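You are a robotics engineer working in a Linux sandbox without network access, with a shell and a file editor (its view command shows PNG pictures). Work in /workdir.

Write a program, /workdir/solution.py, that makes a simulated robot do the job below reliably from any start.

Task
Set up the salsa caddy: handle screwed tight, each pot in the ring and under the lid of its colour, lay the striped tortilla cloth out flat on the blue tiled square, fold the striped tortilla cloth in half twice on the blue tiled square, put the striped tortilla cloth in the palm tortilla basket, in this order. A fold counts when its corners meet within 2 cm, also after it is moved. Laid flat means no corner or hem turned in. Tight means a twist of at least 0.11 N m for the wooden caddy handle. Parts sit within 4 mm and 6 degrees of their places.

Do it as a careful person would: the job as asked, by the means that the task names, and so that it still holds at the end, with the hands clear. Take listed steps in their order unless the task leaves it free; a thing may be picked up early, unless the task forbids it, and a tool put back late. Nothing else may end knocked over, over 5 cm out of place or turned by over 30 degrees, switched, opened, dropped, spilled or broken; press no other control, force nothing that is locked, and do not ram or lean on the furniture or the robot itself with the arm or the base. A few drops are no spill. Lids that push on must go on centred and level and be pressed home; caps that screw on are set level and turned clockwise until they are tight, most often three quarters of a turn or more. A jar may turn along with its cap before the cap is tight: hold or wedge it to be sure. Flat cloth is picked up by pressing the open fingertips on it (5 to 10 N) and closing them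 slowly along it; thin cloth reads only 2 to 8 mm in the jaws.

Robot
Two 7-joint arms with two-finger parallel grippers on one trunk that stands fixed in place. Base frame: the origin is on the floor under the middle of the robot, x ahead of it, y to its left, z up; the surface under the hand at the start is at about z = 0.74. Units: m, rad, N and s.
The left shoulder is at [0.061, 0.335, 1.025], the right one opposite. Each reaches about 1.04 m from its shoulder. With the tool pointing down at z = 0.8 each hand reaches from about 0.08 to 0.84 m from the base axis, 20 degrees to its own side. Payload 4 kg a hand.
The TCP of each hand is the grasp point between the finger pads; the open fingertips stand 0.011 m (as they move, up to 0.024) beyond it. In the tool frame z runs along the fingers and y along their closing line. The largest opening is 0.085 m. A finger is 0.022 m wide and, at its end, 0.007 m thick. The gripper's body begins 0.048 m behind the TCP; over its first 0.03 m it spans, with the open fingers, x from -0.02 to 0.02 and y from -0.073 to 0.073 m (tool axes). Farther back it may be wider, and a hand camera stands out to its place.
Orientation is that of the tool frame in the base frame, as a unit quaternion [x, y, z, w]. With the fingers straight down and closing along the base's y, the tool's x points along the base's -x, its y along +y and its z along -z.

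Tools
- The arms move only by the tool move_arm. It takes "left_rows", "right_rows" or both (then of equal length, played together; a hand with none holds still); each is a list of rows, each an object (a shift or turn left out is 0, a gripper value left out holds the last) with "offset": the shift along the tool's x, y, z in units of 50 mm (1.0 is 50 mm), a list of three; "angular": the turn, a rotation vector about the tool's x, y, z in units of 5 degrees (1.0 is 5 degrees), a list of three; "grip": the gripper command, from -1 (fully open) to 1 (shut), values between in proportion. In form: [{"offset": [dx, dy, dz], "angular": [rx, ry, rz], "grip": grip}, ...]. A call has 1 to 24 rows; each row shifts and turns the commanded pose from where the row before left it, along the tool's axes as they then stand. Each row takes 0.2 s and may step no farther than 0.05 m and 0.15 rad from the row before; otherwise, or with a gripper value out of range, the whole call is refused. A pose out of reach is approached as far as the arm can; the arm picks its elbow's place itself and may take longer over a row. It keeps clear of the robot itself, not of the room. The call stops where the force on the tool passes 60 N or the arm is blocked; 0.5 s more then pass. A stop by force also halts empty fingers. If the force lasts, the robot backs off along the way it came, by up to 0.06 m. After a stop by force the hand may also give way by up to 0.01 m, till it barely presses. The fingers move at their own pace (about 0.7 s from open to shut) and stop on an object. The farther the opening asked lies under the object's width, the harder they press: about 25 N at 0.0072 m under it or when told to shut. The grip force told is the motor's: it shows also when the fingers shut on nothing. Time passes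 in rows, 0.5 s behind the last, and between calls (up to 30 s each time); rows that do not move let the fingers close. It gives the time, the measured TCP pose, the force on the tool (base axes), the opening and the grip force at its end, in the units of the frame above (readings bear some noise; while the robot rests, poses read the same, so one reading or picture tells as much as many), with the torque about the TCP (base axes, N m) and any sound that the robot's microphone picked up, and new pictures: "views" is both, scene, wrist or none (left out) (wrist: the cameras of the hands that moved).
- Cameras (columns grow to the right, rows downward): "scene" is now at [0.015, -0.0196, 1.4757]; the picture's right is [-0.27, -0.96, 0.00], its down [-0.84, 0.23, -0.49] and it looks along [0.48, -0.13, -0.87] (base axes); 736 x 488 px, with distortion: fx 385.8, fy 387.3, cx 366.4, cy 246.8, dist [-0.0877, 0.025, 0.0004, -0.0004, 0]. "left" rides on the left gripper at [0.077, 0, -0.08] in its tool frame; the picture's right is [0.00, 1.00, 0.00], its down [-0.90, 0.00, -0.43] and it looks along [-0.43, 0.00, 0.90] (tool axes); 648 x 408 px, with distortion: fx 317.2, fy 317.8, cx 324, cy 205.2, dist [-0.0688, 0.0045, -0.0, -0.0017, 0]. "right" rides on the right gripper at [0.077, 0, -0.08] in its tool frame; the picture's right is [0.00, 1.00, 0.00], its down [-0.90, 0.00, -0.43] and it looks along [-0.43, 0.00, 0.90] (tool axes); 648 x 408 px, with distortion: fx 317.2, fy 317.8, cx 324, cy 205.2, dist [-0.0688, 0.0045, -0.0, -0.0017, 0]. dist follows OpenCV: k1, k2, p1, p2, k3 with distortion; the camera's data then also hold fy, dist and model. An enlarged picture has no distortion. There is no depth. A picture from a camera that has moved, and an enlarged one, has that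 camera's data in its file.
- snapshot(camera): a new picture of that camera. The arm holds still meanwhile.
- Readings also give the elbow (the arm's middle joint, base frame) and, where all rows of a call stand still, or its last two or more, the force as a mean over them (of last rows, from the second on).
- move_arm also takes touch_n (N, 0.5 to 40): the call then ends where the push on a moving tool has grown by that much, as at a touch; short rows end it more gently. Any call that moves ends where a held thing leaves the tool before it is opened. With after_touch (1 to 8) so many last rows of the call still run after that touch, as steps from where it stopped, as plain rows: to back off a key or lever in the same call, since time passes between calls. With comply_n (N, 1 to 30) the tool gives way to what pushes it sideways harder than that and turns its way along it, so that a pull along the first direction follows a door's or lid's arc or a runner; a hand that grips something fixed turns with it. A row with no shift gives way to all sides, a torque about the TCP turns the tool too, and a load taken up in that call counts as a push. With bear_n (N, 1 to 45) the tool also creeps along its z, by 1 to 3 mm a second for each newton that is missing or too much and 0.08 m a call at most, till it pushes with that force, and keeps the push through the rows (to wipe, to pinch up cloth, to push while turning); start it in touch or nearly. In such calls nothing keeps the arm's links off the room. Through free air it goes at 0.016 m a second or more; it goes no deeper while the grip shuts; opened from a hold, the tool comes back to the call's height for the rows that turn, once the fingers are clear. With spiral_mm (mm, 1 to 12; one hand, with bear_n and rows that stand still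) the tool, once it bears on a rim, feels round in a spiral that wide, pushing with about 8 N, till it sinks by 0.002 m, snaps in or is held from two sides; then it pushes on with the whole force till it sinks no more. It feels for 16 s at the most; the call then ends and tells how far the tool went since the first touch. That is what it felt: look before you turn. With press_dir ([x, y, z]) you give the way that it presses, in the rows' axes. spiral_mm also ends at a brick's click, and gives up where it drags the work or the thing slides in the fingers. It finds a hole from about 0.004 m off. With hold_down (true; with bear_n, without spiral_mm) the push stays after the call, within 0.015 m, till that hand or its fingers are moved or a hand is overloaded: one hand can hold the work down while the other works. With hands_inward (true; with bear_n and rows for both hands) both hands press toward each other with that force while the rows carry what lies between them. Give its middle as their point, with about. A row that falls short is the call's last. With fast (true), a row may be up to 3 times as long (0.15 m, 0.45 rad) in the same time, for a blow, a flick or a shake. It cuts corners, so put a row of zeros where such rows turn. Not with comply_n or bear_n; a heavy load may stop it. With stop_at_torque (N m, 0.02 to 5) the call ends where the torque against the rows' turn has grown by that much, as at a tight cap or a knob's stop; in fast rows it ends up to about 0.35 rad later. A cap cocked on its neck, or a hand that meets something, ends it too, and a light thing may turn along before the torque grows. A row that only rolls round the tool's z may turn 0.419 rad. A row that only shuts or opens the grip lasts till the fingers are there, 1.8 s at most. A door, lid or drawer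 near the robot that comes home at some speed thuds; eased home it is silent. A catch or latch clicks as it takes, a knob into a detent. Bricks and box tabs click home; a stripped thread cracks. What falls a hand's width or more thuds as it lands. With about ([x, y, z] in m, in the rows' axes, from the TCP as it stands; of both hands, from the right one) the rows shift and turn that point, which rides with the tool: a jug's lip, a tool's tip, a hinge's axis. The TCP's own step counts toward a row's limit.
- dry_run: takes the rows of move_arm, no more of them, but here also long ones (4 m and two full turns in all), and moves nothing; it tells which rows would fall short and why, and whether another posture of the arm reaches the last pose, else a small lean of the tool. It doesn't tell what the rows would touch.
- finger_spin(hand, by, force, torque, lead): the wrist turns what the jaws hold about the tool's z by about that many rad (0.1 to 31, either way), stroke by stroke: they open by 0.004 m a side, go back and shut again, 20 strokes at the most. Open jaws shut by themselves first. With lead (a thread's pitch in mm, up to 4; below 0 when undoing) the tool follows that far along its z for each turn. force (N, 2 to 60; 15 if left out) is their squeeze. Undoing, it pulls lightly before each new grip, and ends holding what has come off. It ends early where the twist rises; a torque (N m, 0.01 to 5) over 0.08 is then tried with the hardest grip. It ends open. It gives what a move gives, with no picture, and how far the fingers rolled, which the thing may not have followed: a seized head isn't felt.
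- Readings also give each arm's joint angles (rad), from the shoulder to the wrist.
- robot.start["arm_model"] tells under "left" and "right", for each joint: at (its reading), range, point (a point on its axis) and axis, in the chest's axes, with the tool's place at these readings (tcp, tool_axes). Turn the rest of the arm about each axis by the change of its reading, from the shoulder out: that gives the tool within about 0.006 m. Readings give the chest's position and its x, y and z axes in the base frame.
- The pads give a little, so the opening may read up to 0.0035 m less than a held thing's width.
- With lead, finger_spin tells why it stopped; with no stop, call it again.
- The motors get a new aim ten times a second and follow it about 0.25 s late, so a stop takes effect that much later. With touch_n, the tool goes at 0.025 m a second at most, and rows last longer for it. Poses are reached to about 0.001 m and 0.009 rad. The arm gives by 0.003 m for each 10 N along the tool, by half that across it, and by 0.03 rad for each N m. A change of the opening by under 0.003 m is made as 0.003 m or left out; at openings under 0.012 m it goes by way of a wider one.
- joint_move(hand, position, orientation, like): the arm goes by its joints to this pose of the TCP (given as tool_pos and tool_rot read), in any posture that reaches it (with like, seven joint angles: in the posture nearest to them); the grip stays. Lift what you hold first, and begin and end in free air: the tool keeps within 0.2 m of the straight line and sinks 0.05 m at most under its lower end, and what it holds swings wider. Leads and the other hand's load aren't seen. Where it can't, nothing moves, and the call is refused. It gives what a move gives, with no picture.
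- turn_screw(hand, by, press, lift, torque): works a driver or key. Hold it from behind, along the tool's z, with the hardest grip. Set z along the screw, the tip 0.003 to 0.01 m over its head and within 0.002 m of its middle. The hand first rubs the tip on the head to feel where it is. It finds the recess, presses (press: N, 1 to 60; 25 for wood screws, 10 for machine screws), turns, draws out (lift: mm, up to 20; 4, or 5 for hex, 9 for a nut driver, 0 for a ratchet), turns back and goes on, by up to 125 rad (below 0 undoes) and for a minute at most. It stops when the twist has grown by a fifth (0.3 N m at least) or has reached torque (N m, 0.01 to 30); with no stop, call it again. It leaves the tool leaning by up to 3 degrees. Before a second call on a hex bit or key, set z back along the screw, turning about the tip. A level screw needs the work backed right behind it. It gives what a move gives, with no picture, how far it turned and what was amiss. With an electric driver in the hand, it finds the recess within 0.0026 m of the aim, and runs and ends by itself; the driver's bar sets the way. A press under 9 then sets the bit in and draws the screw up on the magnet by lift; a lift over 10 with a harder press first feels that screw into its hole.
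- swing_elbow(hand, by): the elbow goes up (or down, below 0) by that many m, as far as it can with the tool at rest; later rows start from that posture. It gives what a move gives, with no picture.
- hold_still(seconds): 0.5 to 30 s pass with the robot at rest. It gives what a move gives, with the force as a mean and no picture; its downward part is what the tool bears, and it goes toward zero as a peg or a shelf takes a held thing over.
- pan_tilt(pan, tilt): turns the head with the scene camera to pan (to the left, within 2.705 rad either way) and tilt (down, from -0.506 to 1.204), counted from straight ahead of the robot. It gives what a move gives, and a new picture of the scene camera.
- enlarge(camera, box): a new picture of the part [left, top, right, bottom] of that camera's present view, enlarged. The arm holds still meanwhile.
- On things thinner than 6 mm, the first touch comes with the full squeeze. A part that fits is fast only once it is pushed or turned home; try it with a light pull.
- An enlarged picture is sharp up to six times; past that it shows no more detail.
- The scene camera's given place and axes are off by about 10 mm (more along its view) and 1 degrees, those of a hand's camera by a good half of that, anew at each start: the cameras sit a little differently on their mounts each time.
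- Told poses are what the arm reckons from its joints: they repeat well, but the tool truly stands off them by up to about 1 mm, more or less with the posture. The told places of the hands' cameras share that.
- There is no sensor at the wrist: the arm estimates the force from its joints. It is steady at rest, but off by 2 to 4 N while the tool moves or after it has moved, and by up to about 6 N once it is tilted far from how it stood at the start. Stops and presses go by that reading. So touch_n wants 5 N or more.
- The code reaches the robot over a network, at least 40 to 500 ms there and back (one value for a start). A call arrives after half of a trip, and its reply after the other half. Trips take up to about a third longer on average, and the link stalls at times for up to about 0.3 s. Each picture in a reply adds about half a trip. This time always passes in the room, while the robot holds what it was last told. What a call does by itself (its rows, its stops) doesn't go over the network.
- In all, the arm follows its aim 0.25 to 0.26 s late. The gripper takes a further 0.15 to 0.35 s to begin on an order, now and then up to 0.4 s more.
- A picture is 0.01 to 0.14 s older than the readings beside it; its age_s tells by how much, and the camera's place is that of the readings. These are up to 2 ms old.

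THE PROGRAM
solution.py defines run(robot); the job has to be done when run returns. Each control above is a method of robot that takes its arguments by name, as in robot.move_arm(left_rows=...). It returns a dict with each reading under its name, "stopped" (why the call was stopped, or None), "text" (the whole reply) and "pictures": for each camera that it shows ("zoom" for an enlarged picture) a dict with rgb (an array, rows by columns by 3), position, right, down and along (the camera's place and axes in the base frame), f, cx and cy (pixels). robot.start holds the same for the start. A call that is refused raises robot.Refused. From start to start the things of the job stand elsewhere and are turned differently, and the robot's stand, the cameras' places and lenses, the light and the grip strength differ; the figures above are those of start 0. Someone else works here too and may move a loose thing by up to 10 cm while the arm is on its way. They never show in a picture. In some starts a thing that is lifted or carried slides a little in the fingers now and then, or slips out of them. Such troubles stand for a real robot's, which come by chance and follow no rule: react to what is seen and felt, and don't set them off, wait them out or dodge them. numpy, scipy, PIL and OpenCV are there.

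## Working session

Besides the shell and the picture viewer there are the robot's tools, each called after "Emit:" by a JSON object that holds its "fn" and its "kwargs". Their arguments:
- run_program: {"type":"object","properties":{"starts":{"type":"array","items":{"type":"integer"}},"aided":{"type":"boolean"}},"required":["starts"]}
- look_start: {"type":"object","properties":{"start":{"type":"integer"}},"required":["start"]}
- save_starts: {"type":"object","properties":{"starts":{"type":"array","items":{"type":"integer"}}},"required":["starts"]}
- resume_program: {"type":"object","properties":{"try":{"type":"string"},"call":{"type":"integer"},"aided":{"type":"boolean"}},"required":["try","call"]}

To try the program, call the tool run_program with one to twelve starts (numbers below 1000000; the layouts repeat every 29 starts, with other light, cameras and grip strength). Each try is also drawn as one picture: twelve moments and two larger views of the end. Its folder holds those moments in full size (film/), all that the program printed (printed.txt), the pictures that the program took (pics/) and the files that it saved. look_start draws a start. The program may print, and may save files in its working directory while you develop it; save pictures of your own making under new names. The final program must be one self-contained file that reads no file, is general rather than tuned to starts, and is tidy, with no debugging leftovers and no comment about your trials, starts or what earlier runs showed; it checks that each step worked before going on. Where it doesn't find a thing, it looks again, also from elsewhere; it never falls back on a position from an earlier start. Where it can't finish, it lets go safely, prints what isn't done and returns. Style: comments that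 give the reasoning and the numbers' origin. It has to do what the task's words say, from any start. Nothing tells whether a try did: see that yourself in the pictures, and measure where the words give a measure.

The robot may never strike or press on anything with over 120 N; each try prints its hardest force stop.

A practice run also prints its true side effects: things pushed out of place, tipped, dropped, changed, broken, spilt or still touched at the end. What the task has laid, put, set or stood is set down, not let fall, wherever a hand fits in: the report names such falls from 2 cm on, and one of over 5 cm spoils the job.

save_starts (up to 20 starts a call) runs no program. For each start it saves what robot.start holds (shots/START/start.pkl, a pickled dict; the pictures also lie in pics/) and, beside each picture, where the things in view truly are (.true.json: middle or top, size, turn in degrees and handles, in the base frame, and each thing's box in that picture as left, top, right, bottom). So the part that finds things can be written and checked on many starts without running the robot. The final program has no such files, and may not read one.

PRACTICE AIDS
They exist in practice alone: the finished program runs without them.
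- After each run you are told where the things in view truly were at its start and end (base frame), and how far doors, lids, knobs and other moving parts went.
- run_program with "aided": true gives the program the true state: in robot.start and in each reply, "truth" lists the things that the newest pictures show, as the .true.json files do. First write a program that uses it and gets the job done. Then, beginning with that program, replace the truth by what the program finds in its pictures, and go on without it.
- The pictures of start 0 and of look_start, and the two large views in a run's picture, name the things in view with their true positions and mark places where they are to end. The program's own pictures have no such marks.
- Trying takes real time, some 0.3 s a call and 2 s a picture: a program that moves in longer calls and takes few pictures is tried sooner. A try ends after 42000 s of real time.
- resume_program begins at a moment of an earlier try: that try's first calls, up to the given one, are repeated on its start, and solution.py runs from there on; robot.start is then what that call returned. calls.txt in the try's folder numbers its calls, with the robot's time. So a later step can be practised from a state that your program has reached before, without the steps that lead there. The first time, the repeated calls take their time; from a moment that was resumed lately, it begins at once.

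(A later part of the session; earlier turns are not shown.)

```bash
cd /workdir/dev; cat src/00_head.py src/20_motion.py
```

```text
"""Set up the salsa caddy, then spread, fold and put away the tortilla cloth."""
import contextlib
import functools
import itertools

import cv2
import numpy as np
from scipy import ndimage
from scipy.optimize import least_squares
from scipy.spatial.transform import Rotation

cv2.setNumThreads(1)

TABLE = 0.74                # height of the work top, from the task
UP = np.array([0.0, 0.0, 1.0])
HANDS = ("left", "right")
SIDE = {"left": 1, "right": -1}


class Trouble(Exception):
    """A step did not work; the message says what was seen or felt."""


class Slipped(Trouble):
    """What a hand held has left it."""


class FellShort(Trouble):
    """An arm did not get all the way to a pose."""


# ---------------------------------------------------------------- geometry

def unit(v):
    v = np.asarray(v, float)
    return v / np.maximum(np.linalg.norm(v, axis=-1, keepdims=True), 1e-12)


def dist(a, b):
    """Distance in the plane of the table."""
    return float(np.hypot(a[0] - b[0], a[1] - b[1]))


def heading(v):
    return float(np.arctan2(v[1], v[0]))


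def toward(angle):
    return np.array([np.cos(angle), np.sin(angle)])


def wrap(angle, period=2 * np.pi):
    return (angle + period / 2) % period - period / 2


def above(xy, height):
    """The point that stands `height` over the table at xy."""
    xy = np.asarray(xy, float)[..., :2]
    return np.concatenate([xy, np.full(xy.shape[:-1] + (1,), TABLE + height)], axis=-1)


def turned(rotvec):
    return Rotation.from_rotvec(rotvec).as_matrix()


def rotvec_of(matrix):
    return Rotation.from_matrix(matrix).as_rotvec()


def swing(a, b):
    """Rotation vector of the shortest turn that takes direction a to b."""
    axis = np.cross(a, b)
    return unit(axis) * np.arctan2(np.linalg.norm(axis), np.dot(a, b))


class Frame:
    """A place and a turn on the table."""

    def __init__(self, centre, yaw=0.0):
        self.centre, self.yaw = np.array(centre[:2], float), float(yaw)
        self.axes = np.array([toward(yaw), toward(yaw + np.pi / 2)])

    def world(self, local):
        return self.centre + np.asarray(local, float) @ self.axes

    def local(self, point):
        return (np.asarray(point, float)[..., :2] - self.centre) @ self.axes.T


class Chart:
    """A map of a part of the table: rows run along the frame's x, columns along its y."""

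    def __init__(self, frame, x_range, y_range, cell):
        self.frame, self.cell = frame, cell
        self.origin = np.array([x_range[0], y_range[0]])
        grid = np.meshgrid(np.arange(*x_range, cell), np.arange(*y_range, cell), indexing="ij")
        self.xy = frame.world(np.stack(grid, axis=-1)).astype(np.float32)

    def point(self, row_col):
        return self.frame.world(self.origin + np.asarray(row_col, float) * self.cell)

    def index(self, point):
        return (self.frame.local(point) - self.origin) / self.cell

    def read(self, layer, points):
        """Values of a layer of this chart at points of the table; 0 outside it."""
        where = np.moveaxis(self.index(points), -1, 0)
        return ndimage.map_coordinates(layer.astype(np.float32, copy=False), where, order=1)


def disc(radius):
    return cv2.getStructuringElement(cv2.MORPH_ELLIPSE, (2 * radius + 1, 2 * radius + 1))


def opened(mask, radius):
    return cv2.morphologyEx(mask.astype(np.uint8), cv2.MORPH_OPEN, disc(radius)) > 0


def closed(mask, radius):
    return cv2.morphologyEx(mask.astype(np.uint8), cv2.MORPH_CLOSE, disc(radius)) > 0


def grown(mask, radius):
    return cv2.dilate(mask.astype(np.uint8), disc(radius)) > 0


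def main_blob(mask, weight=None):
    """The connected part of a mask that holds the most weight (the most cells, if none)."""
    labels, count = ndimage.label(mask)
    if count == 0:
        return mask
    sums = ndimage.sum(mask if weight is None else weight, labels, np.arange(1, count + 1))
    return labels == 1 + np.argmax(sums)


def outline(mask):
    """(row, column) points round the largest blob of a mask."""
    contours, _ = cv2.findContours(mask.astype(np.uint8), cv2.RETR_EXTERNAL, cv2.CHAIN_APPROX_NONE)
    return max(contours, key=cv2.contourArea)[:, 0, ::-1]


def bounding_box(points, near_yaw=0.0):
    """Smallest rectangle round points: its frame (within 45 degrees of near_yaw) and its sides."""
    _, _, angle = cv2.minAreaRect(np.asarray(points * 1000, np.float32))
    frame = Frame((0, 0), near_yaw + wrap(np.radians(angle) - near_yaw, np.pi / 2))
    local = frame.local(points)
    low, high = local.min(axis=0), local.max(axis=0)
    return Frame(frame.world((low + high) / 2), frame.yaw), high - low


# ---------------------------------------------------------------- arms

OPEN = 0.085                # largest opening of a gripper
ROW_TIME = 0.2
CAMERA_AT = np.array([0.077, 0.0, -0.08])       # a hand's camera, in its tool frame
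SHOULDER = {hand: np.array([0.06, 0.33 * SIDE[hand], 1.025]) for hand in HANDS}
WRIST_BACK = 0.31           # from the TCP back to the wrist's bend (arm_model)
WRIST_RANGE = (0.26, 0.725)     # from the shoulder: the elbow's ends give 0.243 and 0.735


def pointing_down(yaw, lean=(0, 0, 0)):
    """Tool orientation with the fingers down and closing across the direction `yaw`. The camera
    stands on the side opposite to `yaw` and looks that way. `lean` is a further rotation vector."""
    return turned(lean) @ turned(yaw * UP) @ np.diag([-1.0, 1.0, -1.0])


def fingertips(opening):
    """How far the fingertips stand beyond the TCP: they swing on 57 mm links, from 0.024 m shut
    to 0.011 m open."""
    return 0.024 - 0.057 + np.sqrt(0.057 ** 2 - ((opening - 0.012) / 2) ** 2)


def yaw_and_lean(rot):
    lean = swing(-UP, rot[:, 2])
    return heading(-(turned(-lean) @ rot)[:, 0]), lean


def wrist_turn(hand, pos, yaw):
    """About how far from the middle of its range (+-3.05) the last joint stands at this yaw."""
    return wrap(yaw - np.pi - heading(np.asarray(pos)[:2] - SHOULDER[hand][:2]))


def within_reach(hand, place, rot, carried=(0, 0, 0), level_jaws=False):
    """The pose that has the tool's point `carried` at `place`, leaning from `rot` only as far as
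    the arm's reach demands. With level_jaws it leans about the closing line, so that both
    fingertips stay at one height."""
    axis = rot[:, 1] if level_jaws else unit(np.cross(place - SHOULDER[hand], UP))
    angles = np.arange(-90, 91) * 0.01
    rots = turned(angles[:, None] * axis) @ rot
    reach = np.linalg.norm(place - rots @ np.add(carried, (0, 0, WRIST_BACK)) - SHOULDER[hand], axis=1)
    best = rots[np.argmin(1000 * np.abs(reach - np.clip(reach, *WRIST_RANGE)) + np.abs(angles))]
    return place - best @ carried, best


def reaching(hand, pos, yaw, lean=(0, 0, 0)):
    return within_reach(hand, pos, pointing_down(yaw, lean))


def looking(hand, eye, yaw=np.pi, lean=(0, 0, 0)):
    """The pose that puts the hand's camera at `eye`. Tipped by 0.25 rad, the part of its picture
    that the fingers leave free is centred on what lies straight below; `lean` turns it from there."""
    return within_reach(hand, eye, pointing_down(yaw, lean) @ turned([0, 0.25, 0]), CAMERA_AT)


class Leg:
    """One straight stretch of a move. poses: {hand: (position, orientation) or None to stay};
    opening: of those hands' jaws, set at once, or (from, to) to go there evenly."""

    def __init__(self, poses, speed=0.22, opening=None, rows=1):
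        self.poses, self.speed, self.opening, self.rows = poses, speed, opening, rows


class Rig:
    """The robot's controls, in terms of poses in the base frame."""

    def __init__(self, robot):
        self.robot, self.state = robot, robot.start
        self.mounts = {camera: np.zeros(6) for camera in ("scene",) + HANDS}
        self.head = robot.start["pictures"].get("scene")

    def call(self, control, **arguments):
        try:
            reply = getattr(self.robot, control)(**arguments)
        except self.robot.Refused as refusal:
            raise Trouble(f"{control} was refused: {refusal}") from None
        if "left_tool_pos" in reply:
            self.state = reply
        return reply

    def pos(self, hand):
        return np.array(self.state[f"{hand}_tool_pos"])

    def rot(self, hand):
        return Rotation.from_quat(self.state[f"{hand}_tool_rot"]).as_matrix()

    def opening(self, hand):
        return self.state[f"{hand}_opening"]

    def force(self, hand):
        return np.array(self.state.get(f"{hand}_mean force", self.state[f"{hand}_ft_force"]))

    def shifted(self, hand, shift):
        return self.pos(hand) + shift, self.rot(hand)

    def raised(self, hand, height):
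        """The present pose, moved up to `height` over the table if it is lower."""
        return self.shifted(hand, UP * max(0.0, TABLE + height - self.pos(hand)[2]))

    def rows(self, legs):
        """The rows of move_arm for these legs. Position, yaw and lean change evenly, and the yaw
        goes the way round that stays within the last joint's range."""
        hands = [hand for hand in HANDS if any(hand in leg.poses for leg in legs)]
        rows, now = {hand: [] for hand in hands}, {}
        for hand in hands:
            pos, (yaw, lean) = self.pos(hand), yaw_and_lean(self.rot(hand))
            by_joint = np.pi + heading(pos - SHOULDER[hand]) - SIDE[hand] * self.state[f"{hand}_joint angles"][6]
            now[hand] = np.concatenate([pos, [by_joint + wrap(yaw - by_joint)], lean])
        for leg in legs:
            goal, count = dict(now), leg.rows
            for hand, pose in leg.poses.items():
                if pose is None:
                    continue
                yaw, lean = yaw_and_lean(pose[1])
                middle = np.pi + heading(pose[0] - SHOULDER[hand])
                yaw = now[hand][3] + wrap(yaw - now[hand][3])
                if abs(yaw - middle) > np.pi and abs(yaw - now[hand][3]) > 0.3:
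                    yaw = middle + wrap(yaw - middle)
                goal[hand] = np.concatenate([pose[0], [yaw], lean])
                change = goal[hand] - now[hand]
                # The wrist keeps to the speed too: a quick lean swings the elbow, and the tool strays.
                way = max(np.linalg.norm(change[:3]), WRIST_BACK * np.linalg.norm(change[4:]))
                count = max(count, way / (leg.speed * ROW_TIME), np.linalg.norm(change[3:]) / 0.13)     # 0.15 rad is allowed
            count = int(np.ceil(count))
            for hand in hands:
                steps = np.linspace(now[hand], goal[hand], count + 1)
                for number, (a, b) in enumerate(zip(steps, steps[1:]), 1):
                    rot = pointing_down(a[3], a[4:])
                    row = {"offset": (rot.T @ (b[:3] - a[:3]) / 0.05).tolist(),
                           "angular": (rotvec_of(rot.T @ pointing_down(b[3], b[4:])) / np.radians(5)).tolist()}
                    if leg.opening is not None and hand in leg.poses:
                        first, last = np.broadcast_to(leg.opening, 2)
                        width = first + (last - first) * number / count
                        row["grip"] = float(np.clip(1 - 2 * width / OPEN, -1, 1))
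                    rows[hand].append(row)
            now = goal
        return rows

    def move(self, *legs, **options):
        """Run the legs. Returns whether a stop that was asked for (touch_n, stop_at_torque)
        ended them; any other stop, or a pose out of reach, raises Trouble."""
        rows = self.rows(legs)
        for first in range(0, len(next(iter(rows.values()))), 24):
            reply = self.call("move_arm", **{f"{hand}_rows": part[first:first + 24] for hand, part in rows.items()},
                              **options)
            if reply["stopped"] and "asked" in reply["stopped"]:
                return True
            if reply["stopped"]:
                raise (Slipped if "left the tool" in reply["stopped"] else Trouble)(reply["stopped"])
            if "out of reach" in reply["text"]:
                raise FellShort("a pose was out of reach")
        return False

    def go(self, hand, pose=None, speed=0.22, opening=None, rows=1, **options):
        return self.move(Leg({hand: pose}, speed, opening, rows), **options)

    def home(self, hand):
        """High up beside the work, the elbow straight up, the last joint in mid-range."""
        if self.pos(hand)[2] < TABLE + 0.22:
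            self.go(hand, reaching(hand, above(self.pos(hand), 0.24), *yaw_and_lean(self.rot(hand))))
        self.call("joint_move", hand=hand, position=[0.46, 0.40 * SIDE[hand], TABLE + 0.31],
                  orientation=Rotation.from_matrix(pointing_down(np.pi)).as_quat().tolist(),
                  like=[-0.17, 0.27, 0.0, 1.55, 0.0, 1.3, 0.17])

    def unwind(self, hand):
        """Work close to the shoulder winds the first joints up toward their ends; undo that."""
        angles = self.state[f"{hand}_joint angles"]
        if abs(angles[0]) > 1.5 or abs(angles[2]) > 0.7:
            self.home(hand)

    def snap(self, camera):
        return View(self.call("snapshot", camera=camera)["pictures"][camera], camera, self.mounts[camera])

    def look_from(self, hand, xy, height, yaw=np.pi, lean=(0, 0, 0)):
        """The view of a hand's camera from this place, or from as near to it as the arm gets."""
        with contextlib.suppress(FellShort):
            self.go(hand, looking(hand, above(xy, height), yaw, lean), opening=OPEN)
        return self.snap(hand)

    def turn_head(self, xy):
        """Aim the scene camera, which stands 0.74 m over the table, at a point on it."""
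        tilt = min(np.arctan2(0.74, np.hypot(*xy[:2])), 1.2)
        self.head = self.call("pan_tilt", pan=heading(xy), tilt=float(tilt))["pictures"]["scene"]
        return View(self.head, "scene", self.mounts["scene"])

    def zoom(self, xy, radius):
        """The scene camera's enlarged view of the table within `radius` of xy."""
        ring = above(xy[:2] + radius * toward(np.arange(8) * np.pi / 4).T, 0.02)
        pixels = View(self.head, "scene", self.mounts["scene"]).project(ring)
        size = np.array(self.head["rgb"].shape[1::-1])
        low, high = np.clip(pixels.min(axis=0), 0, size - 60), np.clip(pixels.max(axis=0), 60, size)
        box = [int(value) for value in (*low, *high)]
        return View(self.call("enlarge", camera="scene", box=box)["pictures"]["zoom"], "scene", self.mounts["scene"])
```

```bash
cd /workdir/dev; cat src/30_parts.py
```

```text
# ---------------------------------------------------------------- seeing the caddy's parts

COLOURS = ("red", "green", "white")
RIM = 0.029                 # pots, lids and rings all have a rim of this radius, to 1 mm
BASE_RADIUS = 0.098
PLATE = 0.018               # thickness of the stone base
# The circles (radius, height over the foot) that outline each part, measured in pictures. Of pots
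# and rings only the top edge counts: their glazed walls mirror the table and have no clear outline.
PROFILE = {"pot": [(0.0286, 0.042)],
           "lid": [(0.0293, 0.008), (0.0293, 0.006), (0.007, 0.03)],
           "ring": [(0.0297, 0.012)],
           "handle": [(0.014, 0.0), (0.014, 0.112), (0.011, 0.12), (0.005, 0.124)]}
SEAT = {"ring": PLATE, "pot": PLATE, "lid": PLATE + 0.036}      # each foot's height; a lid's plug is 6 mm deep
RING_CIRCLE = 0.0643        # from the stud to the middle of each ring
BOARD = 0.008               # thickness of the prep board
UPRIGHT = (0.01, 0.01, 30, 1, 1)        # trust in a guess whose height and tilt are known


def tint(rgb, colour):
    """How strongly each pixel has a part's colour: 0.25 to 0.8 on the part, 0 on the table."""
    red, green, blue = np.moveaxis(rgb, -1, 0)
    if colour == "red":
        strength = red - np.maximum(green, blue) - np.abs(green - blue)
    elif colour == "green":
        strength = 2 * (green - np.maximum(0.85 * red, 1.2 * blue))
    elif colour == "white":
        strength = rgb.min(axis=-1) - 0.7 * np.ptp(rgb, axis=-1) - 0.15
    elif colour == "grey":
        strength = 0.6 - 1.5 * np.ptp(rgb, axis=-1) / (rgb.max(axis=-1) + 0.05)
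    else:       # brown: redder than the table, however dark, but yellower or darker than the red glaze
        redder = np.clip((0.75 * red - green) / (red + 0.1) * 6, 0, 0.7)
        strength = redder * np.clip((0.25 - tint(rgb, "red")) * 8, 0, 1) * (blue < green + 0.25 * (red - green))
    return np.maximum(strength, 0)


class Part:
    """A turned part: the middle of its foot and its axis. `support` is the share of its outline
    that the pictures bore out."""

    def __init__(self, kind, colour, foot, axis=UP, support=0.0):
        self.kind, self.colour, self.support = kind, colour, support
        self.foot, self.axis = np.array(foot, float), np.array(axis, float)

    def __str__(self):
        return f"{self.colour} {self.kind}"

    @property
    def tilt(self):
        return np.linalg.norm(swing(UP, self.axis))

    def at(self, height):
        return self.foot + height * self.axis

    def points(self):
        circle = OUTWARD @ turned(swing(UP, self.axis))[:, :2].T
        return np.concatenate([self.at(height) + radius * circle for radius, height in PROFILE[self.kind]])

    def layer(self, view):
        """A picture in which this part is bright against what lies round it."""
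        layer = tint(view.rgb, self.colour)
        if self.kind == "pot" and self.colour != "white":
            # Red salsa may reach the brim of either pot, and highlights on the brim have no colour.
            layer = np.maximum(layer, tint(view.rgb, "red")) + view.rgb[..., COLOURS.index(self.colour)] / 2
        return layer


OUTWARD = toward(np.arange(60) * 2 * np.pi / 60).T


def edges_near(view, layer, points, reach):
    """For each outward direction in the picture: which of the points lies farthest that way,
    the pixel within `reach` of it where the layer falls most steeply, and that pixel's weight
    (NaN where it can't be seen)."""
    pixels = view.project(points)
    farthest = np.argmax(pixels @ OUTWARD.T, axis=0)
    steps = np.arange(-reach - 1.5, reach + 1.6, 0.25)
    probes = pixels[farthest, None] + steps[:, None] * OUTWARD[:, None]
    fall = -ndimage.gaussian_filter1d(view.at_pixels(probes, layer), 3.5, axis=1, order=1, mode="nearest")
    best = (np.arange(len(OUTWARD)), np.argmax(fall * np.exp(-0.5 * (steps / reach) ** 4), axis=1))
    weight = np.where(view.shows(probes).all(axis=1), np.clip(fall[best] / 0.015, 0, 1), np.nan)
    return farthest, probes[best], weight


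def fit_part(views, guess, reaches=(0.007, 0.004, 0.003, 0.002), trust=(0.01, 0.01, 0.01, 0.002, 0.002)):
    """Fit a part's place and tilt to its outline in the views, searching ever closer. `trust`
    weighs the guess's x, y, z and two tilts against one point of the outline."""
    views = [view for view in views if view.shows(view.project(guess.points())).mean() > 0.4]
    if not views:
        return Part(guess.kind, guess.colour, guess.foot, guess.axis)
    layers = [guess.layer(view) for view in views]
    scales = [np.linalg.norm(guess.foot - view.pos) / view.focal[0] for view in views]      # m a pixel

    def part_of(x):
        return Part(guess.kind, guess.colour, x[:3], unit([x[3], x[4], 1]))

    def misfit(x):
        points = part_of(x).points()
        return np.concatenate([np.sum((view.project(points[farthest]) - found) * OUTWARD, axis=1) * scale
                               for view, scale, (farthest, found, _) in zip(views, scales, edges)])

    def robust_misfit(x):
        capped = np.tanh(misfit(x) * 3 / reach) * reach / 3
        return np.concatenate([np.nan_to_num(weight) * capped, (x - start) * trust])

    start = x = np.concatenate([guess.foot, guess.axis[:2] / guess.axis[2]])
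    for reach in reaches:
        edges = [edges_near(view, layer, part_of(x).points(), reach / scale)
                 for view, layer, scale in zip(views, layers, scales)]
        weight = np.concatenate([edge[2] for edge in edges])
        x = least_squares(robust_misfit, x, x_scale=[1, 1, 1, 30, 30], ftol=1e-3, method="lm").x
    part = part_of(x)
    part.support = np.nansum(weight * (np.abs(misfit(x)) < 0.001)) / max(np.isfinite(weight).sum(), 40)
    return part


def sweep(views, chart, colour, heights):
    """For each height, the mean over the views of a colour's strength on the chart."""
    layers = [tint(view.rgb, colour) for view in views]
    for height in heights:
        drawn = [view.draw(chart, height, layer) for view, layer in zip(views, layers)]
        count = sum(seen.astype(np.float32) for _, seen in drawn)
        yield sum(layer * seen for layer, seen in drawn) / np.maximum(count, 1.5)


def find_rims(views, chart, colour):
    """Centres of the rims of one colour on a chart, the clearest first. A rim stands still from
    view to view, and so stays sharp in their mean, only in the plane of its own height."""
    reach = int(RIM / chart.cell) + 4
    radius = np.hypot(*np.mgrid[-reach:reach + 1, -reach:reach + 1]) * chart.cell
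    inner, outer = np.abs(radius - RIM + 0.002) < 0.002, np.abs(radius - RIM - 0.0035) < 0.0025
    kernel = np.float32(inner / inner.sum() - outer / outer.sum())
    heights = np.arange(0.008, 0.07, 0.008)
    scores = [cv2.filter2D(np.minimum(mean, 0.6), -1, kernel) for mean in sweep(views, chart, colour, heights)]
    level, score = np.argmax(scores, axis=0), np.max(scores, axis=0)
    rims = []
    while len(rims) < 4 and score.max() > 0.1:      # true rims score 0.14 to 0.55
        peak = np.unravel_index(np.argmax(score), score.shape)
        rims.append(above(chart.xy[peak], heights[level[peak]]))
        score[np.linalg.norm(chart.xy - chart.xy[peak], axis=-1) < 1.7 * RIM] = 0
    return rims


def fit_leaning(views, kind, colour, rim):
    """The pot or lid that has this rim. It may lean on the board's edge, so leaning guesses are
    tried too unless the level one fits well."""
    best = None
    for lean in [(0, 0), *0.3 * OUTWARD[::10]]:
        axis = unit([*lean, 1])
        part = fit_part(views, Part(kind, colour, rim - PROFILE[kind][0][1] * axis, axis))
        best = part if best is None or part.support > best.support else best
        if best.support > 0.8:
            break
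    return best


def find_handle(views, chart):
    """The upright handle: the one place that is brown at every height, from every side."""
    score = np.mean(list(sweep(views, chart, "brown", (0.03, 0.06, 0.09, 0.12))), axis=0)
    score = cv2.GaussianBlur(score, (0, 0), 0.004 / chart.cell)
    place = chart.xy[np.unravel_index(np.argmax(score), score.shape)]
    fits = (fit_part(views, Part("handle", "brown", above(place, height)), (0.012, 0.007, 0.004, 0.003, 0.002),
                     (0.01, 0.01, 0.01, 1, 1)) for height in (BOARD, PLATE + 0.004))
    return max(fits, key=lambda handle: handle.support)


def askew(part):
    """Whether a clearly seen pot or lid on the base misses the task's 4 mm and 6 degrees."""
    return part.support > 0.85 and (abs(part.foot[2] - TABLE - SEAT[part.kind]) > 0.004 or part.tilt > np.radians(6))


def evened(rings, colour):
    """The rings' places, with that of one colour reckoned from the other two."""
    first, second = (ring for other, ring in rings.items() if other != colour)
    normal = np.cross(unit(second - first), UP)
    return {**rings, colour: (first + second) / 2 + 1.5 * RING_CIRCLE * normal * np.sign(normal @ (rings[colour] - first))}


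class Layout:
    """Where the caddy's parts are, from a set of views. By colour, `tops` holds the topmost part at
    each ring and `rings` the middle of its floor; `loose` holds the other parts by (kind, colour).
    A lid on a pot has nearly the pot's outline, so `lidded` tells on which one was set."""

    def __init__(self, views, chart, lidded):
        rims = {colour: find_rims(views, chart, colour) for colour in COLOURS}
        # The base is where three rims, one of each colour, lie evenly round a middle.
        three = min(itertools.product(*rims.values()), key=unevenness, default=None)
        if three is None or unevenness(three) > 0.025:
            raise Trouble("the base's three rings were not seen")
        self.tops, self.loose = {}, {}
        for colour, on_base in zip(COLOURS, three):
            for rim in rims[colour]:
                if rim is not on_base:
                    part = fit_leaning(views, "pot" if rim[2] > TABLE + 0.03 else "lid", colour, rim)
                    # Salsa up to the brim of another pot looks like a red rim too.
                    filling = colour == "red" and any(dist(rim, other) < 0.01 for other in rims["green"] + rims["white"])
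                    if part.support > 0.45 and not (filling and part.support < 0.8):
                        self.loose.setdefault((part.kind, colour), part)
            kind = "ring" if on_base[2] < TABLE + 0.045 else "pot"      # their rims: 0.03 and 0.06 m high
            if kind == "pot" and colour in lidded and ("lid", colour) not in self.loose:
                kind = "lid"
            for later in list(SEAT)[list(SEAT).index(kind) + 1:]:
                if (later, colour) not in self.loose:
                    raise Trouble(f"the {colour} {later} was not seen")
            self.tops[colour] = (fit_part(views, Part(kind, colour, above(on_base, PLATE)), trust=UPRIGHT)
                                 if kind == "ring" else fit_leaning(views, kind, colour, on_base))
        self.handle = find_handle(views, chart)
        self.rings = {colour: above(top.at(PROFILE[top.kind][0][1]), PLATE) for colour, top in self.tops.items()}
        # A part that sits askew or off centre hides its ring: it is the one without which the
        # rings lie best round the handle.
        colour = max(COLOURS, key=lambda colour: askew(self.tops[colour])
                     - dist(sum(evened(self.rings, colour).values()) / 3, self.handle.foot))
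        top = self.tops[colour]
        if top.kind != "ring" and (askew(top) or unevenness(self.rings.values()) > 0.006):
            self.rings = evened(self.rings, colour)
            if top.support > 0.7:
                self.loose[top.kind, colour] = top
        self.stud = sum(self.rings.values()) / 3
        self.handle_on = dist(self.handle.foot, self.stud) < 0.008
        if not self.handle_on and self.handle.support < 0.3:
            raise Trouble("the handle was not seen standing")

    def obstacles(self, but):
        """(place, radius, height of the top) of the base and all pots and lids but one."""
        things = [(self.stud, BASE_RADIUS, PLATE + 0.014)]
        things += [(self.rings[colour], RIM, PLATE + 0.042) for colour, top in self.tops.items() if top.kind == "lid"]
        for part in [*self.tops.values(), *self.loose.values()]:
            if part is not but:
                top = part.points()[:, 2].max() - TABLE
                things.append((part.at(0.03), RIM if top > 0.04 else RIM / 2, top))    # a low lid: its knob
        return things


def unevenness(three):
    """How far three points are from lying as the base's rings do."""
    return max(abs(dist(a, b) - np.sqrt(3) * RING_CIRCLE) for a, b in itertools.combinations(three, 2))
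```

```bash
cd /workdir/dev; cat src/40_caddy.py
```

```text
# ---------------------------------------------------------------- setting up the caddy

# For each kind of part: its width in the jaws, the opening to come down with, and the TCP's height
# over its foot. The pads then cover a pot's upright wall, a lid's knob and the handle's head.
GRASP = {"pot": (0.057, 0.072, 0.040), "lid": (0.016, 0.036, 0.040), "handle": (0.028, 0.05, 0.104)}
# How far over its seat a part may stop and yet have gone in. The handle's bore takes the stud from
# 1.2 mm off and sinks from 14 to 5 mm, where the thread begins; rims stop a pot at 12, a lid at 6 mm.
SUNK = {"handle": 0.009, "pot": 0.003, "lid": 0.003}
TIGHT = 0.16                # N m: the task's 0.11, and more than the reading's noise on top
BRIM_TILT = 0.19            # pots are filled to 5 mm under a brim of 25 mm radius
WRIST_LIMIT = 2.7           # of the last joint's 3.05 rad


def room_for_hand(angle):
    """How far from the mounted handle the tool's axis must stay, by the angle between its yaw and
    the way to the handle: first the hand's flat back faces it, then its knuckles, then its camera."""
    return np.interp(np.abs(wrap(angle)), [0.5, 1.2, np.pi], [0.062, 0.11, 0.14])


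class Caddy:
    """Builds the caddy with the right hand, on whose side all its parts lie."""

    hand = "right"

    def __init__(self, rig, square):
        self.rig, self.square = rig, square
        self.layout, self.lidded = None, set()
        self.held = None        # the part in the jaws, in the tool's frame
        self.brimful = set()    # pots that leaned so far that their contents stand at the brim

    def survey(self):
        """Look over the table right of the square; if that fails, again from higher and wider."""
        close = [(x, y, 0.33) for x, y in ((-0.08, -0.1), (-0.1, -0.3), (-0.08, -0.5), (0.12, -0.44), (0.03, -0.3),
                                           (0.12, -0.16))]
        wide = [(x, y, 0.42) for x, y in ((0.1, 0.0), (-0.1, 0.0), (-0.05, -0.2), (-0.12, -0.4), (-0.05, -0.6),
                                          (0.14, -0.55), (0.16, -0.38), (0.14, -0.22))]
        for stations in (close, wide):
            self.rig.unwind(self.hand)
            views = [self.rig.look_from(self.hand, self.square.world((x, y)), height) for x, y, height in stations]
            try:
                self.layout = Layout(views, Chart(self.square, (-0.26, 0.34), (-0.68, 0.12), 0.0025), self.lidded)
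                return self.layout
            except Trouble:
                if stations is wide:
                    raise

    def look_closer(self, part):
        """Fit a leaning or badly seen part again, from three sides of its own axis."""
        rim, views = part.at(PROFILE[part.kind][0][1]), []
        self.rig.unwind(self.hand)
        for side in OUTWARD[::20]:
            way = unit(part.axis * [0.6, 0.6, 1] + [*0.25 * side, 0])
            x, y, _ = rim + 0.26 * way / way[2]     # nearer than x = 0.29 the arm meets the trunk
            views.append(self.rig.look_from(self.hand, (max(x, 0.29), y), 0.31, lean=swing(UP, way) / 2))
        closer = fit_leaning(views, part.kind, part.colour, rim)
        note("closer", part, closer)
        if closer.support < 0.5:
            raise Trouble(f"the {part} was not made out")
        part.foot, part.axis = closer.foot, closer.axis

    def confirm(self, part):
        """Make sure by a new picture that nobody has moved the part since it was found."""
        again = fit_part([self.rig.snap(self.hand)], part, (0.005, 0.003, 0.002), (0.3, 0.3, *UPRIGHT[2:]))
        note("stands", part, again.support, dist(again.foot, part.foot))
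        if again.support < 0.3 or dist(again.foot, part.foot) > 0.004:
            raise Trouble(f"the {part} is no longer where it was seen")

    def confirm_base(self):
        """The same for the base, whose rings the hand hides: there must be stone just inside its
        edge and none just outside. That holds on 0.8 of it, or on under 0.45 if it is 25 mm off."""
        view = self.rig.snap(self.hand)
        grey = tint(cv2.GaussianBlur(view.rgb, (0, 0), 1.5), "grey")
        inner, outer = (view.project(above(self.layout.stud[:2] + (BASE_RADIUS + margin) * OUTWARD, PLATE))
                        for margin in (-0.006, 0.009))
        clear = view.shows(outer) & (outer[:, 1] < FINGER_OUTLINE[:, 1].min())
        borne_out = clear & (view.at_pixels(inner, grey) > view.at_pixels(outer, grey) + 0.1)
        note("base", borne_out.sum(), clear.sum())
        if borne_out.sum() <= 0.58 * clear.sum():
            raise Trouble("the base is no longer where it was seen")

    def grasp_yaw(self, part, wanted):
        """The yaw that keeps the fingers clearest of the part's neighbours and of the low side of a
        leaning pot, and the camera clear of the handle; among equally good ones, the nearest to
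        the wrist turn that is wanted."""
        def merit(turn):
            closing = toward(middle + turn + np.pi / 2)
            fingers = [part.at(0.03)[:2] + side * (GRASP[part.kind][1] / 2 + 0.008) * closing for side in (-1, 1)]
            room = [dist(finger, place) - radius for finger in fingers
                    for place, radius, top in self.layout.obstacles(part) if TABLE + top > part.at(0.015)[2]]
            to_handle = self.layout.stud - part.at(0.12)
            room.append(np.hypot(*to_handle[:2]) - room_for_hand(middle + turn - heading(to_handle)))
            return ((0 if part.kind == "handle" else min(min(room), 0.03)) - 0.002 * abs(turn - wanted)
                    - 0.03 * abs(closing @ part.axis[:2]) * (part.kind == "pot"))

        middle = np.pi + heading(part.foot - SHOULDER[self.hand])
        return middle + max(np.arange(-2.2, 2.21, 0.1), key=merit)

    def pick(self, part, wanted_turn=0.0):
        """Take a part along its own axis, and right it slowly, so that nothing slops over."""
        rig, hand = self.rig, self.hand
        width, opening, height = GRASP[part.kind]
        if part.kind != "handle" and (part.tilt > 0.1 or part.support < 0.7):
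            self.look_closer(part)
        rig.unwind(hand)
        yaw = self.grasp_yaw(part, wanted_turn)
        lean = swing(UP, part.axis) * (part.tilt > 0.1)     # less than 6 degrees is the fit's noise
        pos, rot = reaching(hand, part.at(height), yaw, lean)
        # Where the hand can't lean as the part does, it must yet come down with the part between its jaws.
        pos += rot[:, 1] * (rot[:, 1] @ (part.at(height - 0.015) - pos))
        near, back = pos - 0.045 * rot[:, 2], unit(part.axis - rot[:, 1] * (rot[:, 1] @ part.axis))
        rig.move(Leg({hand: reaching(hand, above(near, 0.2), yaw)}, opening=OPEN),
                 Leg({hand: within_reach(hand, near, rot)}))
        self.confirm(part)
        rig.move(Leg({hand: None}, opening=opening), Leg({hand: (pos + 0.02 * back, rot)}, 0.06))
        if rig.go(hand, (pos, rot), 0.025, touch_n=8):
            raise Trouble(f"the fingers met something on the way to the {part}")
        rig.move(Leg({hand: None}, opening=(opening, width), rows=3), Leg({hand: None}, opening=0))
        if abs(rig.opening(hand) - width) > 0.005:
            raise Trouble(f"the jaws read {rig.opening(hand):.3f} m, not the width of the {part}")
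        # The pads centre and align the part along their closing line, the tool's y.
        axis = unit(rig.rot(hand).T @ turned(lean) @ UP * [1, 0, 1])
        middle = rig.rot(hand).T @ (part.at(height) - rig.pos(hand)) * [1, 0, 1]
        self.held = Part(part.kind, part.colour, middle - height * axis, axis)
        rig.move(*(Leg({hand: self.holding_at(part.foot + lift * UP, yaw)}, 0.03) for lift in (0.009, 0.02)))
        if part.kind == "pot" and part.tilt > BRIM_TILT:
            self.brimful.add(part.colour)
            if part.colour == "white":      # stiff cream stays heaped till it is tipped 30 degrees back
                back, foot = turned(-0.56 * unit(lean)) @ UP, part.foot + 0.04 * UP
                rig.move(*(Leg({hand: self.holding_at(foot, yaw, axis)}, 0.04, rows=rows)
                           for axis, rows in ((UP, 1), (back, 1), (back, 20), (UP, 1))))

    def held_now(self):
        pos, rot, held = self.rig.pos(self.hand), self.rig.rot(self.hand), self.held
        return Part(held.kind, held.colour, pos + rot @ held.foot, rot @ held.axis)

    def holding_at(self, foot, yaw, axis=UP):
        """The pose that has the held part along an axis, with its foot at this point."""
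        lean = swing(pointing_down(yaw) @ self.held.axis, axis)
        return within_reach(self.hand, foot, pointing_down(yaw, lean), self.held.foot)

    def check_hold(self):
        if abs(self.rig.opening(self.hand) - GRASP[self.held.kind][0]) > 0.008:
            raise Trouble(f"the {self.held} slipped out of the fingers")

    def route(self, part, goal, yaw):
        """Poses that carry the held part to over `goal`: low, but clear of what it crosses,
        and round the mounted handle, which is taller than the fingers are long."""
        hand, stud, start = self.hand, self.layout.stud[:2], self.held_now().foot[:2]
        share = np.linspace(0, 1, 13)
        first = wrist_turn(hand, start, yaw_and_lean(self.rig.rot(hand))[0])
        turns = first + (wrist_turn(hand, goal, yaw) - first) * share
        yaws = turns + np.pi + np.linspace(*(heading(end[:2] - SHOULDER[hand][:2]) for end in (start, goal)), len(share))
        points = np.linspace(start, goal[:2], len(share))
        if part.kind != "handle":
            bearings = heading(start - stud) + wrap(heading(goal[:2] - stud) - heading(start - stud)) * share
            radii = np.maximum(np.linspace(dist(start, stud), dist(goal, stud), len(share)),
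                               room_for_hand(yaws - bearings - np.pi) + 0.004)
            points[1:-1] = (stud + radii[:, None] * toward(bearings).T)[1:-1]
        clear = 0.03 if part.kind == "handle" else 0.015        # the handle's head may slide 0.02 m in the jaws
        heights = [max([BOARD] + [top for place, radius, top in self.layout.obstacles(part)
                                  if dist(point, place) < radius + 0.055]) + clear for point in points]
        heights = ndimage.maximum_filter1d(heights, 3)
        heights = np.minimum(np.maximum.accumulate(heights), np.maximum.accumulate(heights[::-1])[::-1])
        return [self.holding_at(above(point, height), angle) for point, height, angle in zip(points, heights, yaws)]

    def follow(self, poses):
        speeds = 0.03 + 0.07 * np.sin(np.linspace(0, np.pi, len(poses)))      # no jolt at either end
        self.rig.move(*(Leg({self.hand: pose}, speed) for pose, speed in zip(poses, speeds)))

    def lower(self, foot, yaw):
        """Lower the held part till it touches; returns how far over `foot` its own foot stopped."""
        self.rig.go(self.hand, self.holding_at(foot - 0.006 * UP, yaw), 0.015, touch_n=6)
        return self.held_now().foot[2] - foot[2]

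    def release(self, kind):
        self.rig.go(self.hand, opening=GRASP[kind][1])
        self.held = None
        pos, rot = self.rig.shifted(self.hand, 0.035 * UP)
        self.rig.move(Leg({self.hand: within_reach(self.hand, pos, rot)}, 0.06),
                      Leg({self.hand: reaching(self.hand, above(pos, 0.2), yaw_and_lean(rot)[0])}, 0.15))

    def bring(self, part, goal, yaw):
        """Carry a part to `goal` and set it in. If that fails, as when it has slid in the fingers,
        put it back."""
        way = []
        try:
            self.pick(part, wrist_turn(self.hand, goal, yaw))
            way = self.route(part, goal, yaw)
            self.follow(way)
            self.check_hold()
            self.confirm_base()
            self.set_in(goal, yaw)
        except Trouble:
            if way and self.rig.opening(self.hand) > GRASP[part.kind][0] - 0.008:
                self.follow(way[::-1])
                self.lower(above(part.foot, 0), yaw_and_lean(way[0][1])[0])
            raise
        finally:
            self.release(part.kind)

    def cover_brimful(self, foot, yaw):
        """Like lower, for the lid of a brimful pot. Stiff cream squirts out under a lid that is
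        pressed, so that one is only entered and left to settle. Thin salsa wells out round a plug
        that creeps in, so those are shut in one short stroke."""
        if self.held.colour == "white":
            self.rig.go(self.hand, self.holding_at(foot + 0.002 * UP, yaw), 0.008)
            return 0.0
        self.rig.go(self.hand, self.holding_at(foot - 0.0045 * UP, yaw), 0.125)
        return self.held_now().foot[2] - foot[2]

    def set_in(self, goal, yaw):
        """Set the held part in at the aim or, if it lands on an edge there, on circles round it."""
        kind = self.held.kind
        put = self.cover_brimful if kind == "lid" and self.held.colour in self.brimful else self.lower
        for offset in [(0, 0), *0.0018 * OUTWARD[::10], *0.0033 * OUTWARD[::5]][:None if kind == "handle" else 7]:
            aim = goal + [*offset, 0]
            if self.rig.go(self.hand, self.holding_at(aim + 0.018 * UP, yaw), 0.025, touch_n=8):
                raise Trouble(f"the {self.held} touched too early")
            gap = put(aim, yaw)
            note("seat", self.held, offset, gap)
            if gap < SUNK[kind]:
                return
            if gap > 0.017:     # no edge is that high
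                raise Trouble(f"the {self.held} touched too early")
            self.rig.go(self.hand, self.rig.shifted(self.hand, 0.013 * UP))
            self.check_hold()
        raise Trouble(f"the {self.held} did not go into its seat")

    def tighten(self):
        """Spin the handle down its five turns of 1.25 mm thread, and prove the twist."""
        rig, hand = self.rig, self.hand
        _, opening, height = GRASP["handle"]
        pos = self.layout.handle.at(height)
        yaw = np.pi + heading(pos - SHOULDER[hand])
        rig.unwind(hand)
        rig.move(Leg({hand: reaching(hand, above(pos, 0.2), yaw)}, opening=OPEN),
                 Leg({hand: reaching(hand, pos + 0.045 * UP, yaw)}))
        try:
            self.confirm_base()
            rig.go(hand, reaching(hand, pos, yaw), 0.06, opening)
            for _ in range(6):      # a call turns about 15 rad at most
                if rig.call("finger_spin", hand=hand, by=15, force=20, torque=0.16, lead=1.25)["stopped"]:
                    if any(self.twist(angle) > TIGHT for angle in (0.03, 0.06, 0.12)):
                        return self.make_room()
            raise Trouble("the handle did not get tight")
        finally:
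            self.release("handle")

    def twist(self, angle):
        """The torque with which the handle resists a small further turn. The reading drifts while
        the arm moves, so it is taken at rest, against the reading once the jaws have let go."""
        rig, hand = self.rig, self.hand
        rig.go(hand, opening=0)
        rig.go(hand, (rig.pos(hand), turned(-angle * UP) @ rig.rot(hand)), rows=4)
        twisting = rig.state[f"{hand}_moment"][2]
        rig.go(hand, opening=GRASP["handle"][1])
        note("twist", angle, twisting - rig.state[f"{hand}_moment"][2])
        return twisting - rig.state[f"{hand}_moment"][2]

    def make_room(self):
        """If the base crowds the square, or its far ring is beyond an upright hand's reach, lift it
        aside by its handle, by less than the 5 cm allowed."""
        rig, hand, layout = self.rig, self.hand, self.layout

        def lack(shift):
            crowding = self.square.local(layout.stud + shift)[1] + BASE_RADIUS + SQUARE / 2 + 0.03
            beyond = max(dist(ring + shift, SHOULDER[hand]) for ring in layout.rings.values()) - 0.705
            blocked = any(dist(layout.stud + shift, part.foot) < BASE_RADIUS + RIM + 0.01
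                          for part in layout.loose.values())
            return max(crowding, 0) + 2 * max(beyond, 0) + (0.1 + 10 * blocked) * np.linalg.norm(shift)

        shift = min((np.append(length * way, 0) for length in (0, 0.022, 0.033, 0.044) for way in OUTWARD), key=lack)
        if lack(0 * shift) - lack(shift) > 0.01:
            rig.go(hand, opening=0)
            rig.move(*(Leg({hand: rig.shifted(hand, step)}, 0.025) for step in (0.012 * UP, shift + 0.012 * UP, shift)))

    def mount_handle(self):
        if not self.survey().handle_on:
            stud = self.layout.stud
            self.bring(self.layout.handle, stud, np.pi + heading(stud - SHOULDER[self.hand]))
            if not self.survey().handle_on:
                raise Trouble("the handle does not stand on the stud")
        self.tighten()
        self.layout = None

    def order(self):
        """The colours in the order of work. Pots that lean on the board's edge come last, when the
        others are safely shut; among them the steepest, which is nearest to running over, is first."""
        layout = self.survey()
        tilts = {colour: layout.loose.get(("pot", colour), layout.tops[colour]).tilt for colour in COLOURS}
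        return sorted(COLOURS, key=lambda colour: (tilts[colour] > BRIM_TILT, -tilts[colour]))

    def place(self, kind, colour):
        """One pot or lid; the survey that checks it also serves the next part."""
        layout = self.layout or self.survey()
        try:
            if (kind, colour) in layout.loose:
                goal = above(layout.rings[colour], SEAT[kind])
                # The hand's flat back goes toward the handle, as far as the wrist's range allows.
                yaw = heading(layout.stud - goal)
                turn = wrist_turn(self.hand, goal, yaw)
                self.bring(layout.loose[kind, colour], goal, yaw - turn + np.clip(turn, -WRIST_LIMIT, WRIST_LIMIT))
                if kind == "lid":
                    self.lidded.add(colour)
                if (kind, colour) in self.survey().loose:
                    raise Trouble(f"the {colour} {kind} is not seen in its place")
        except Trouble:
            self.layout = None
            raise
```

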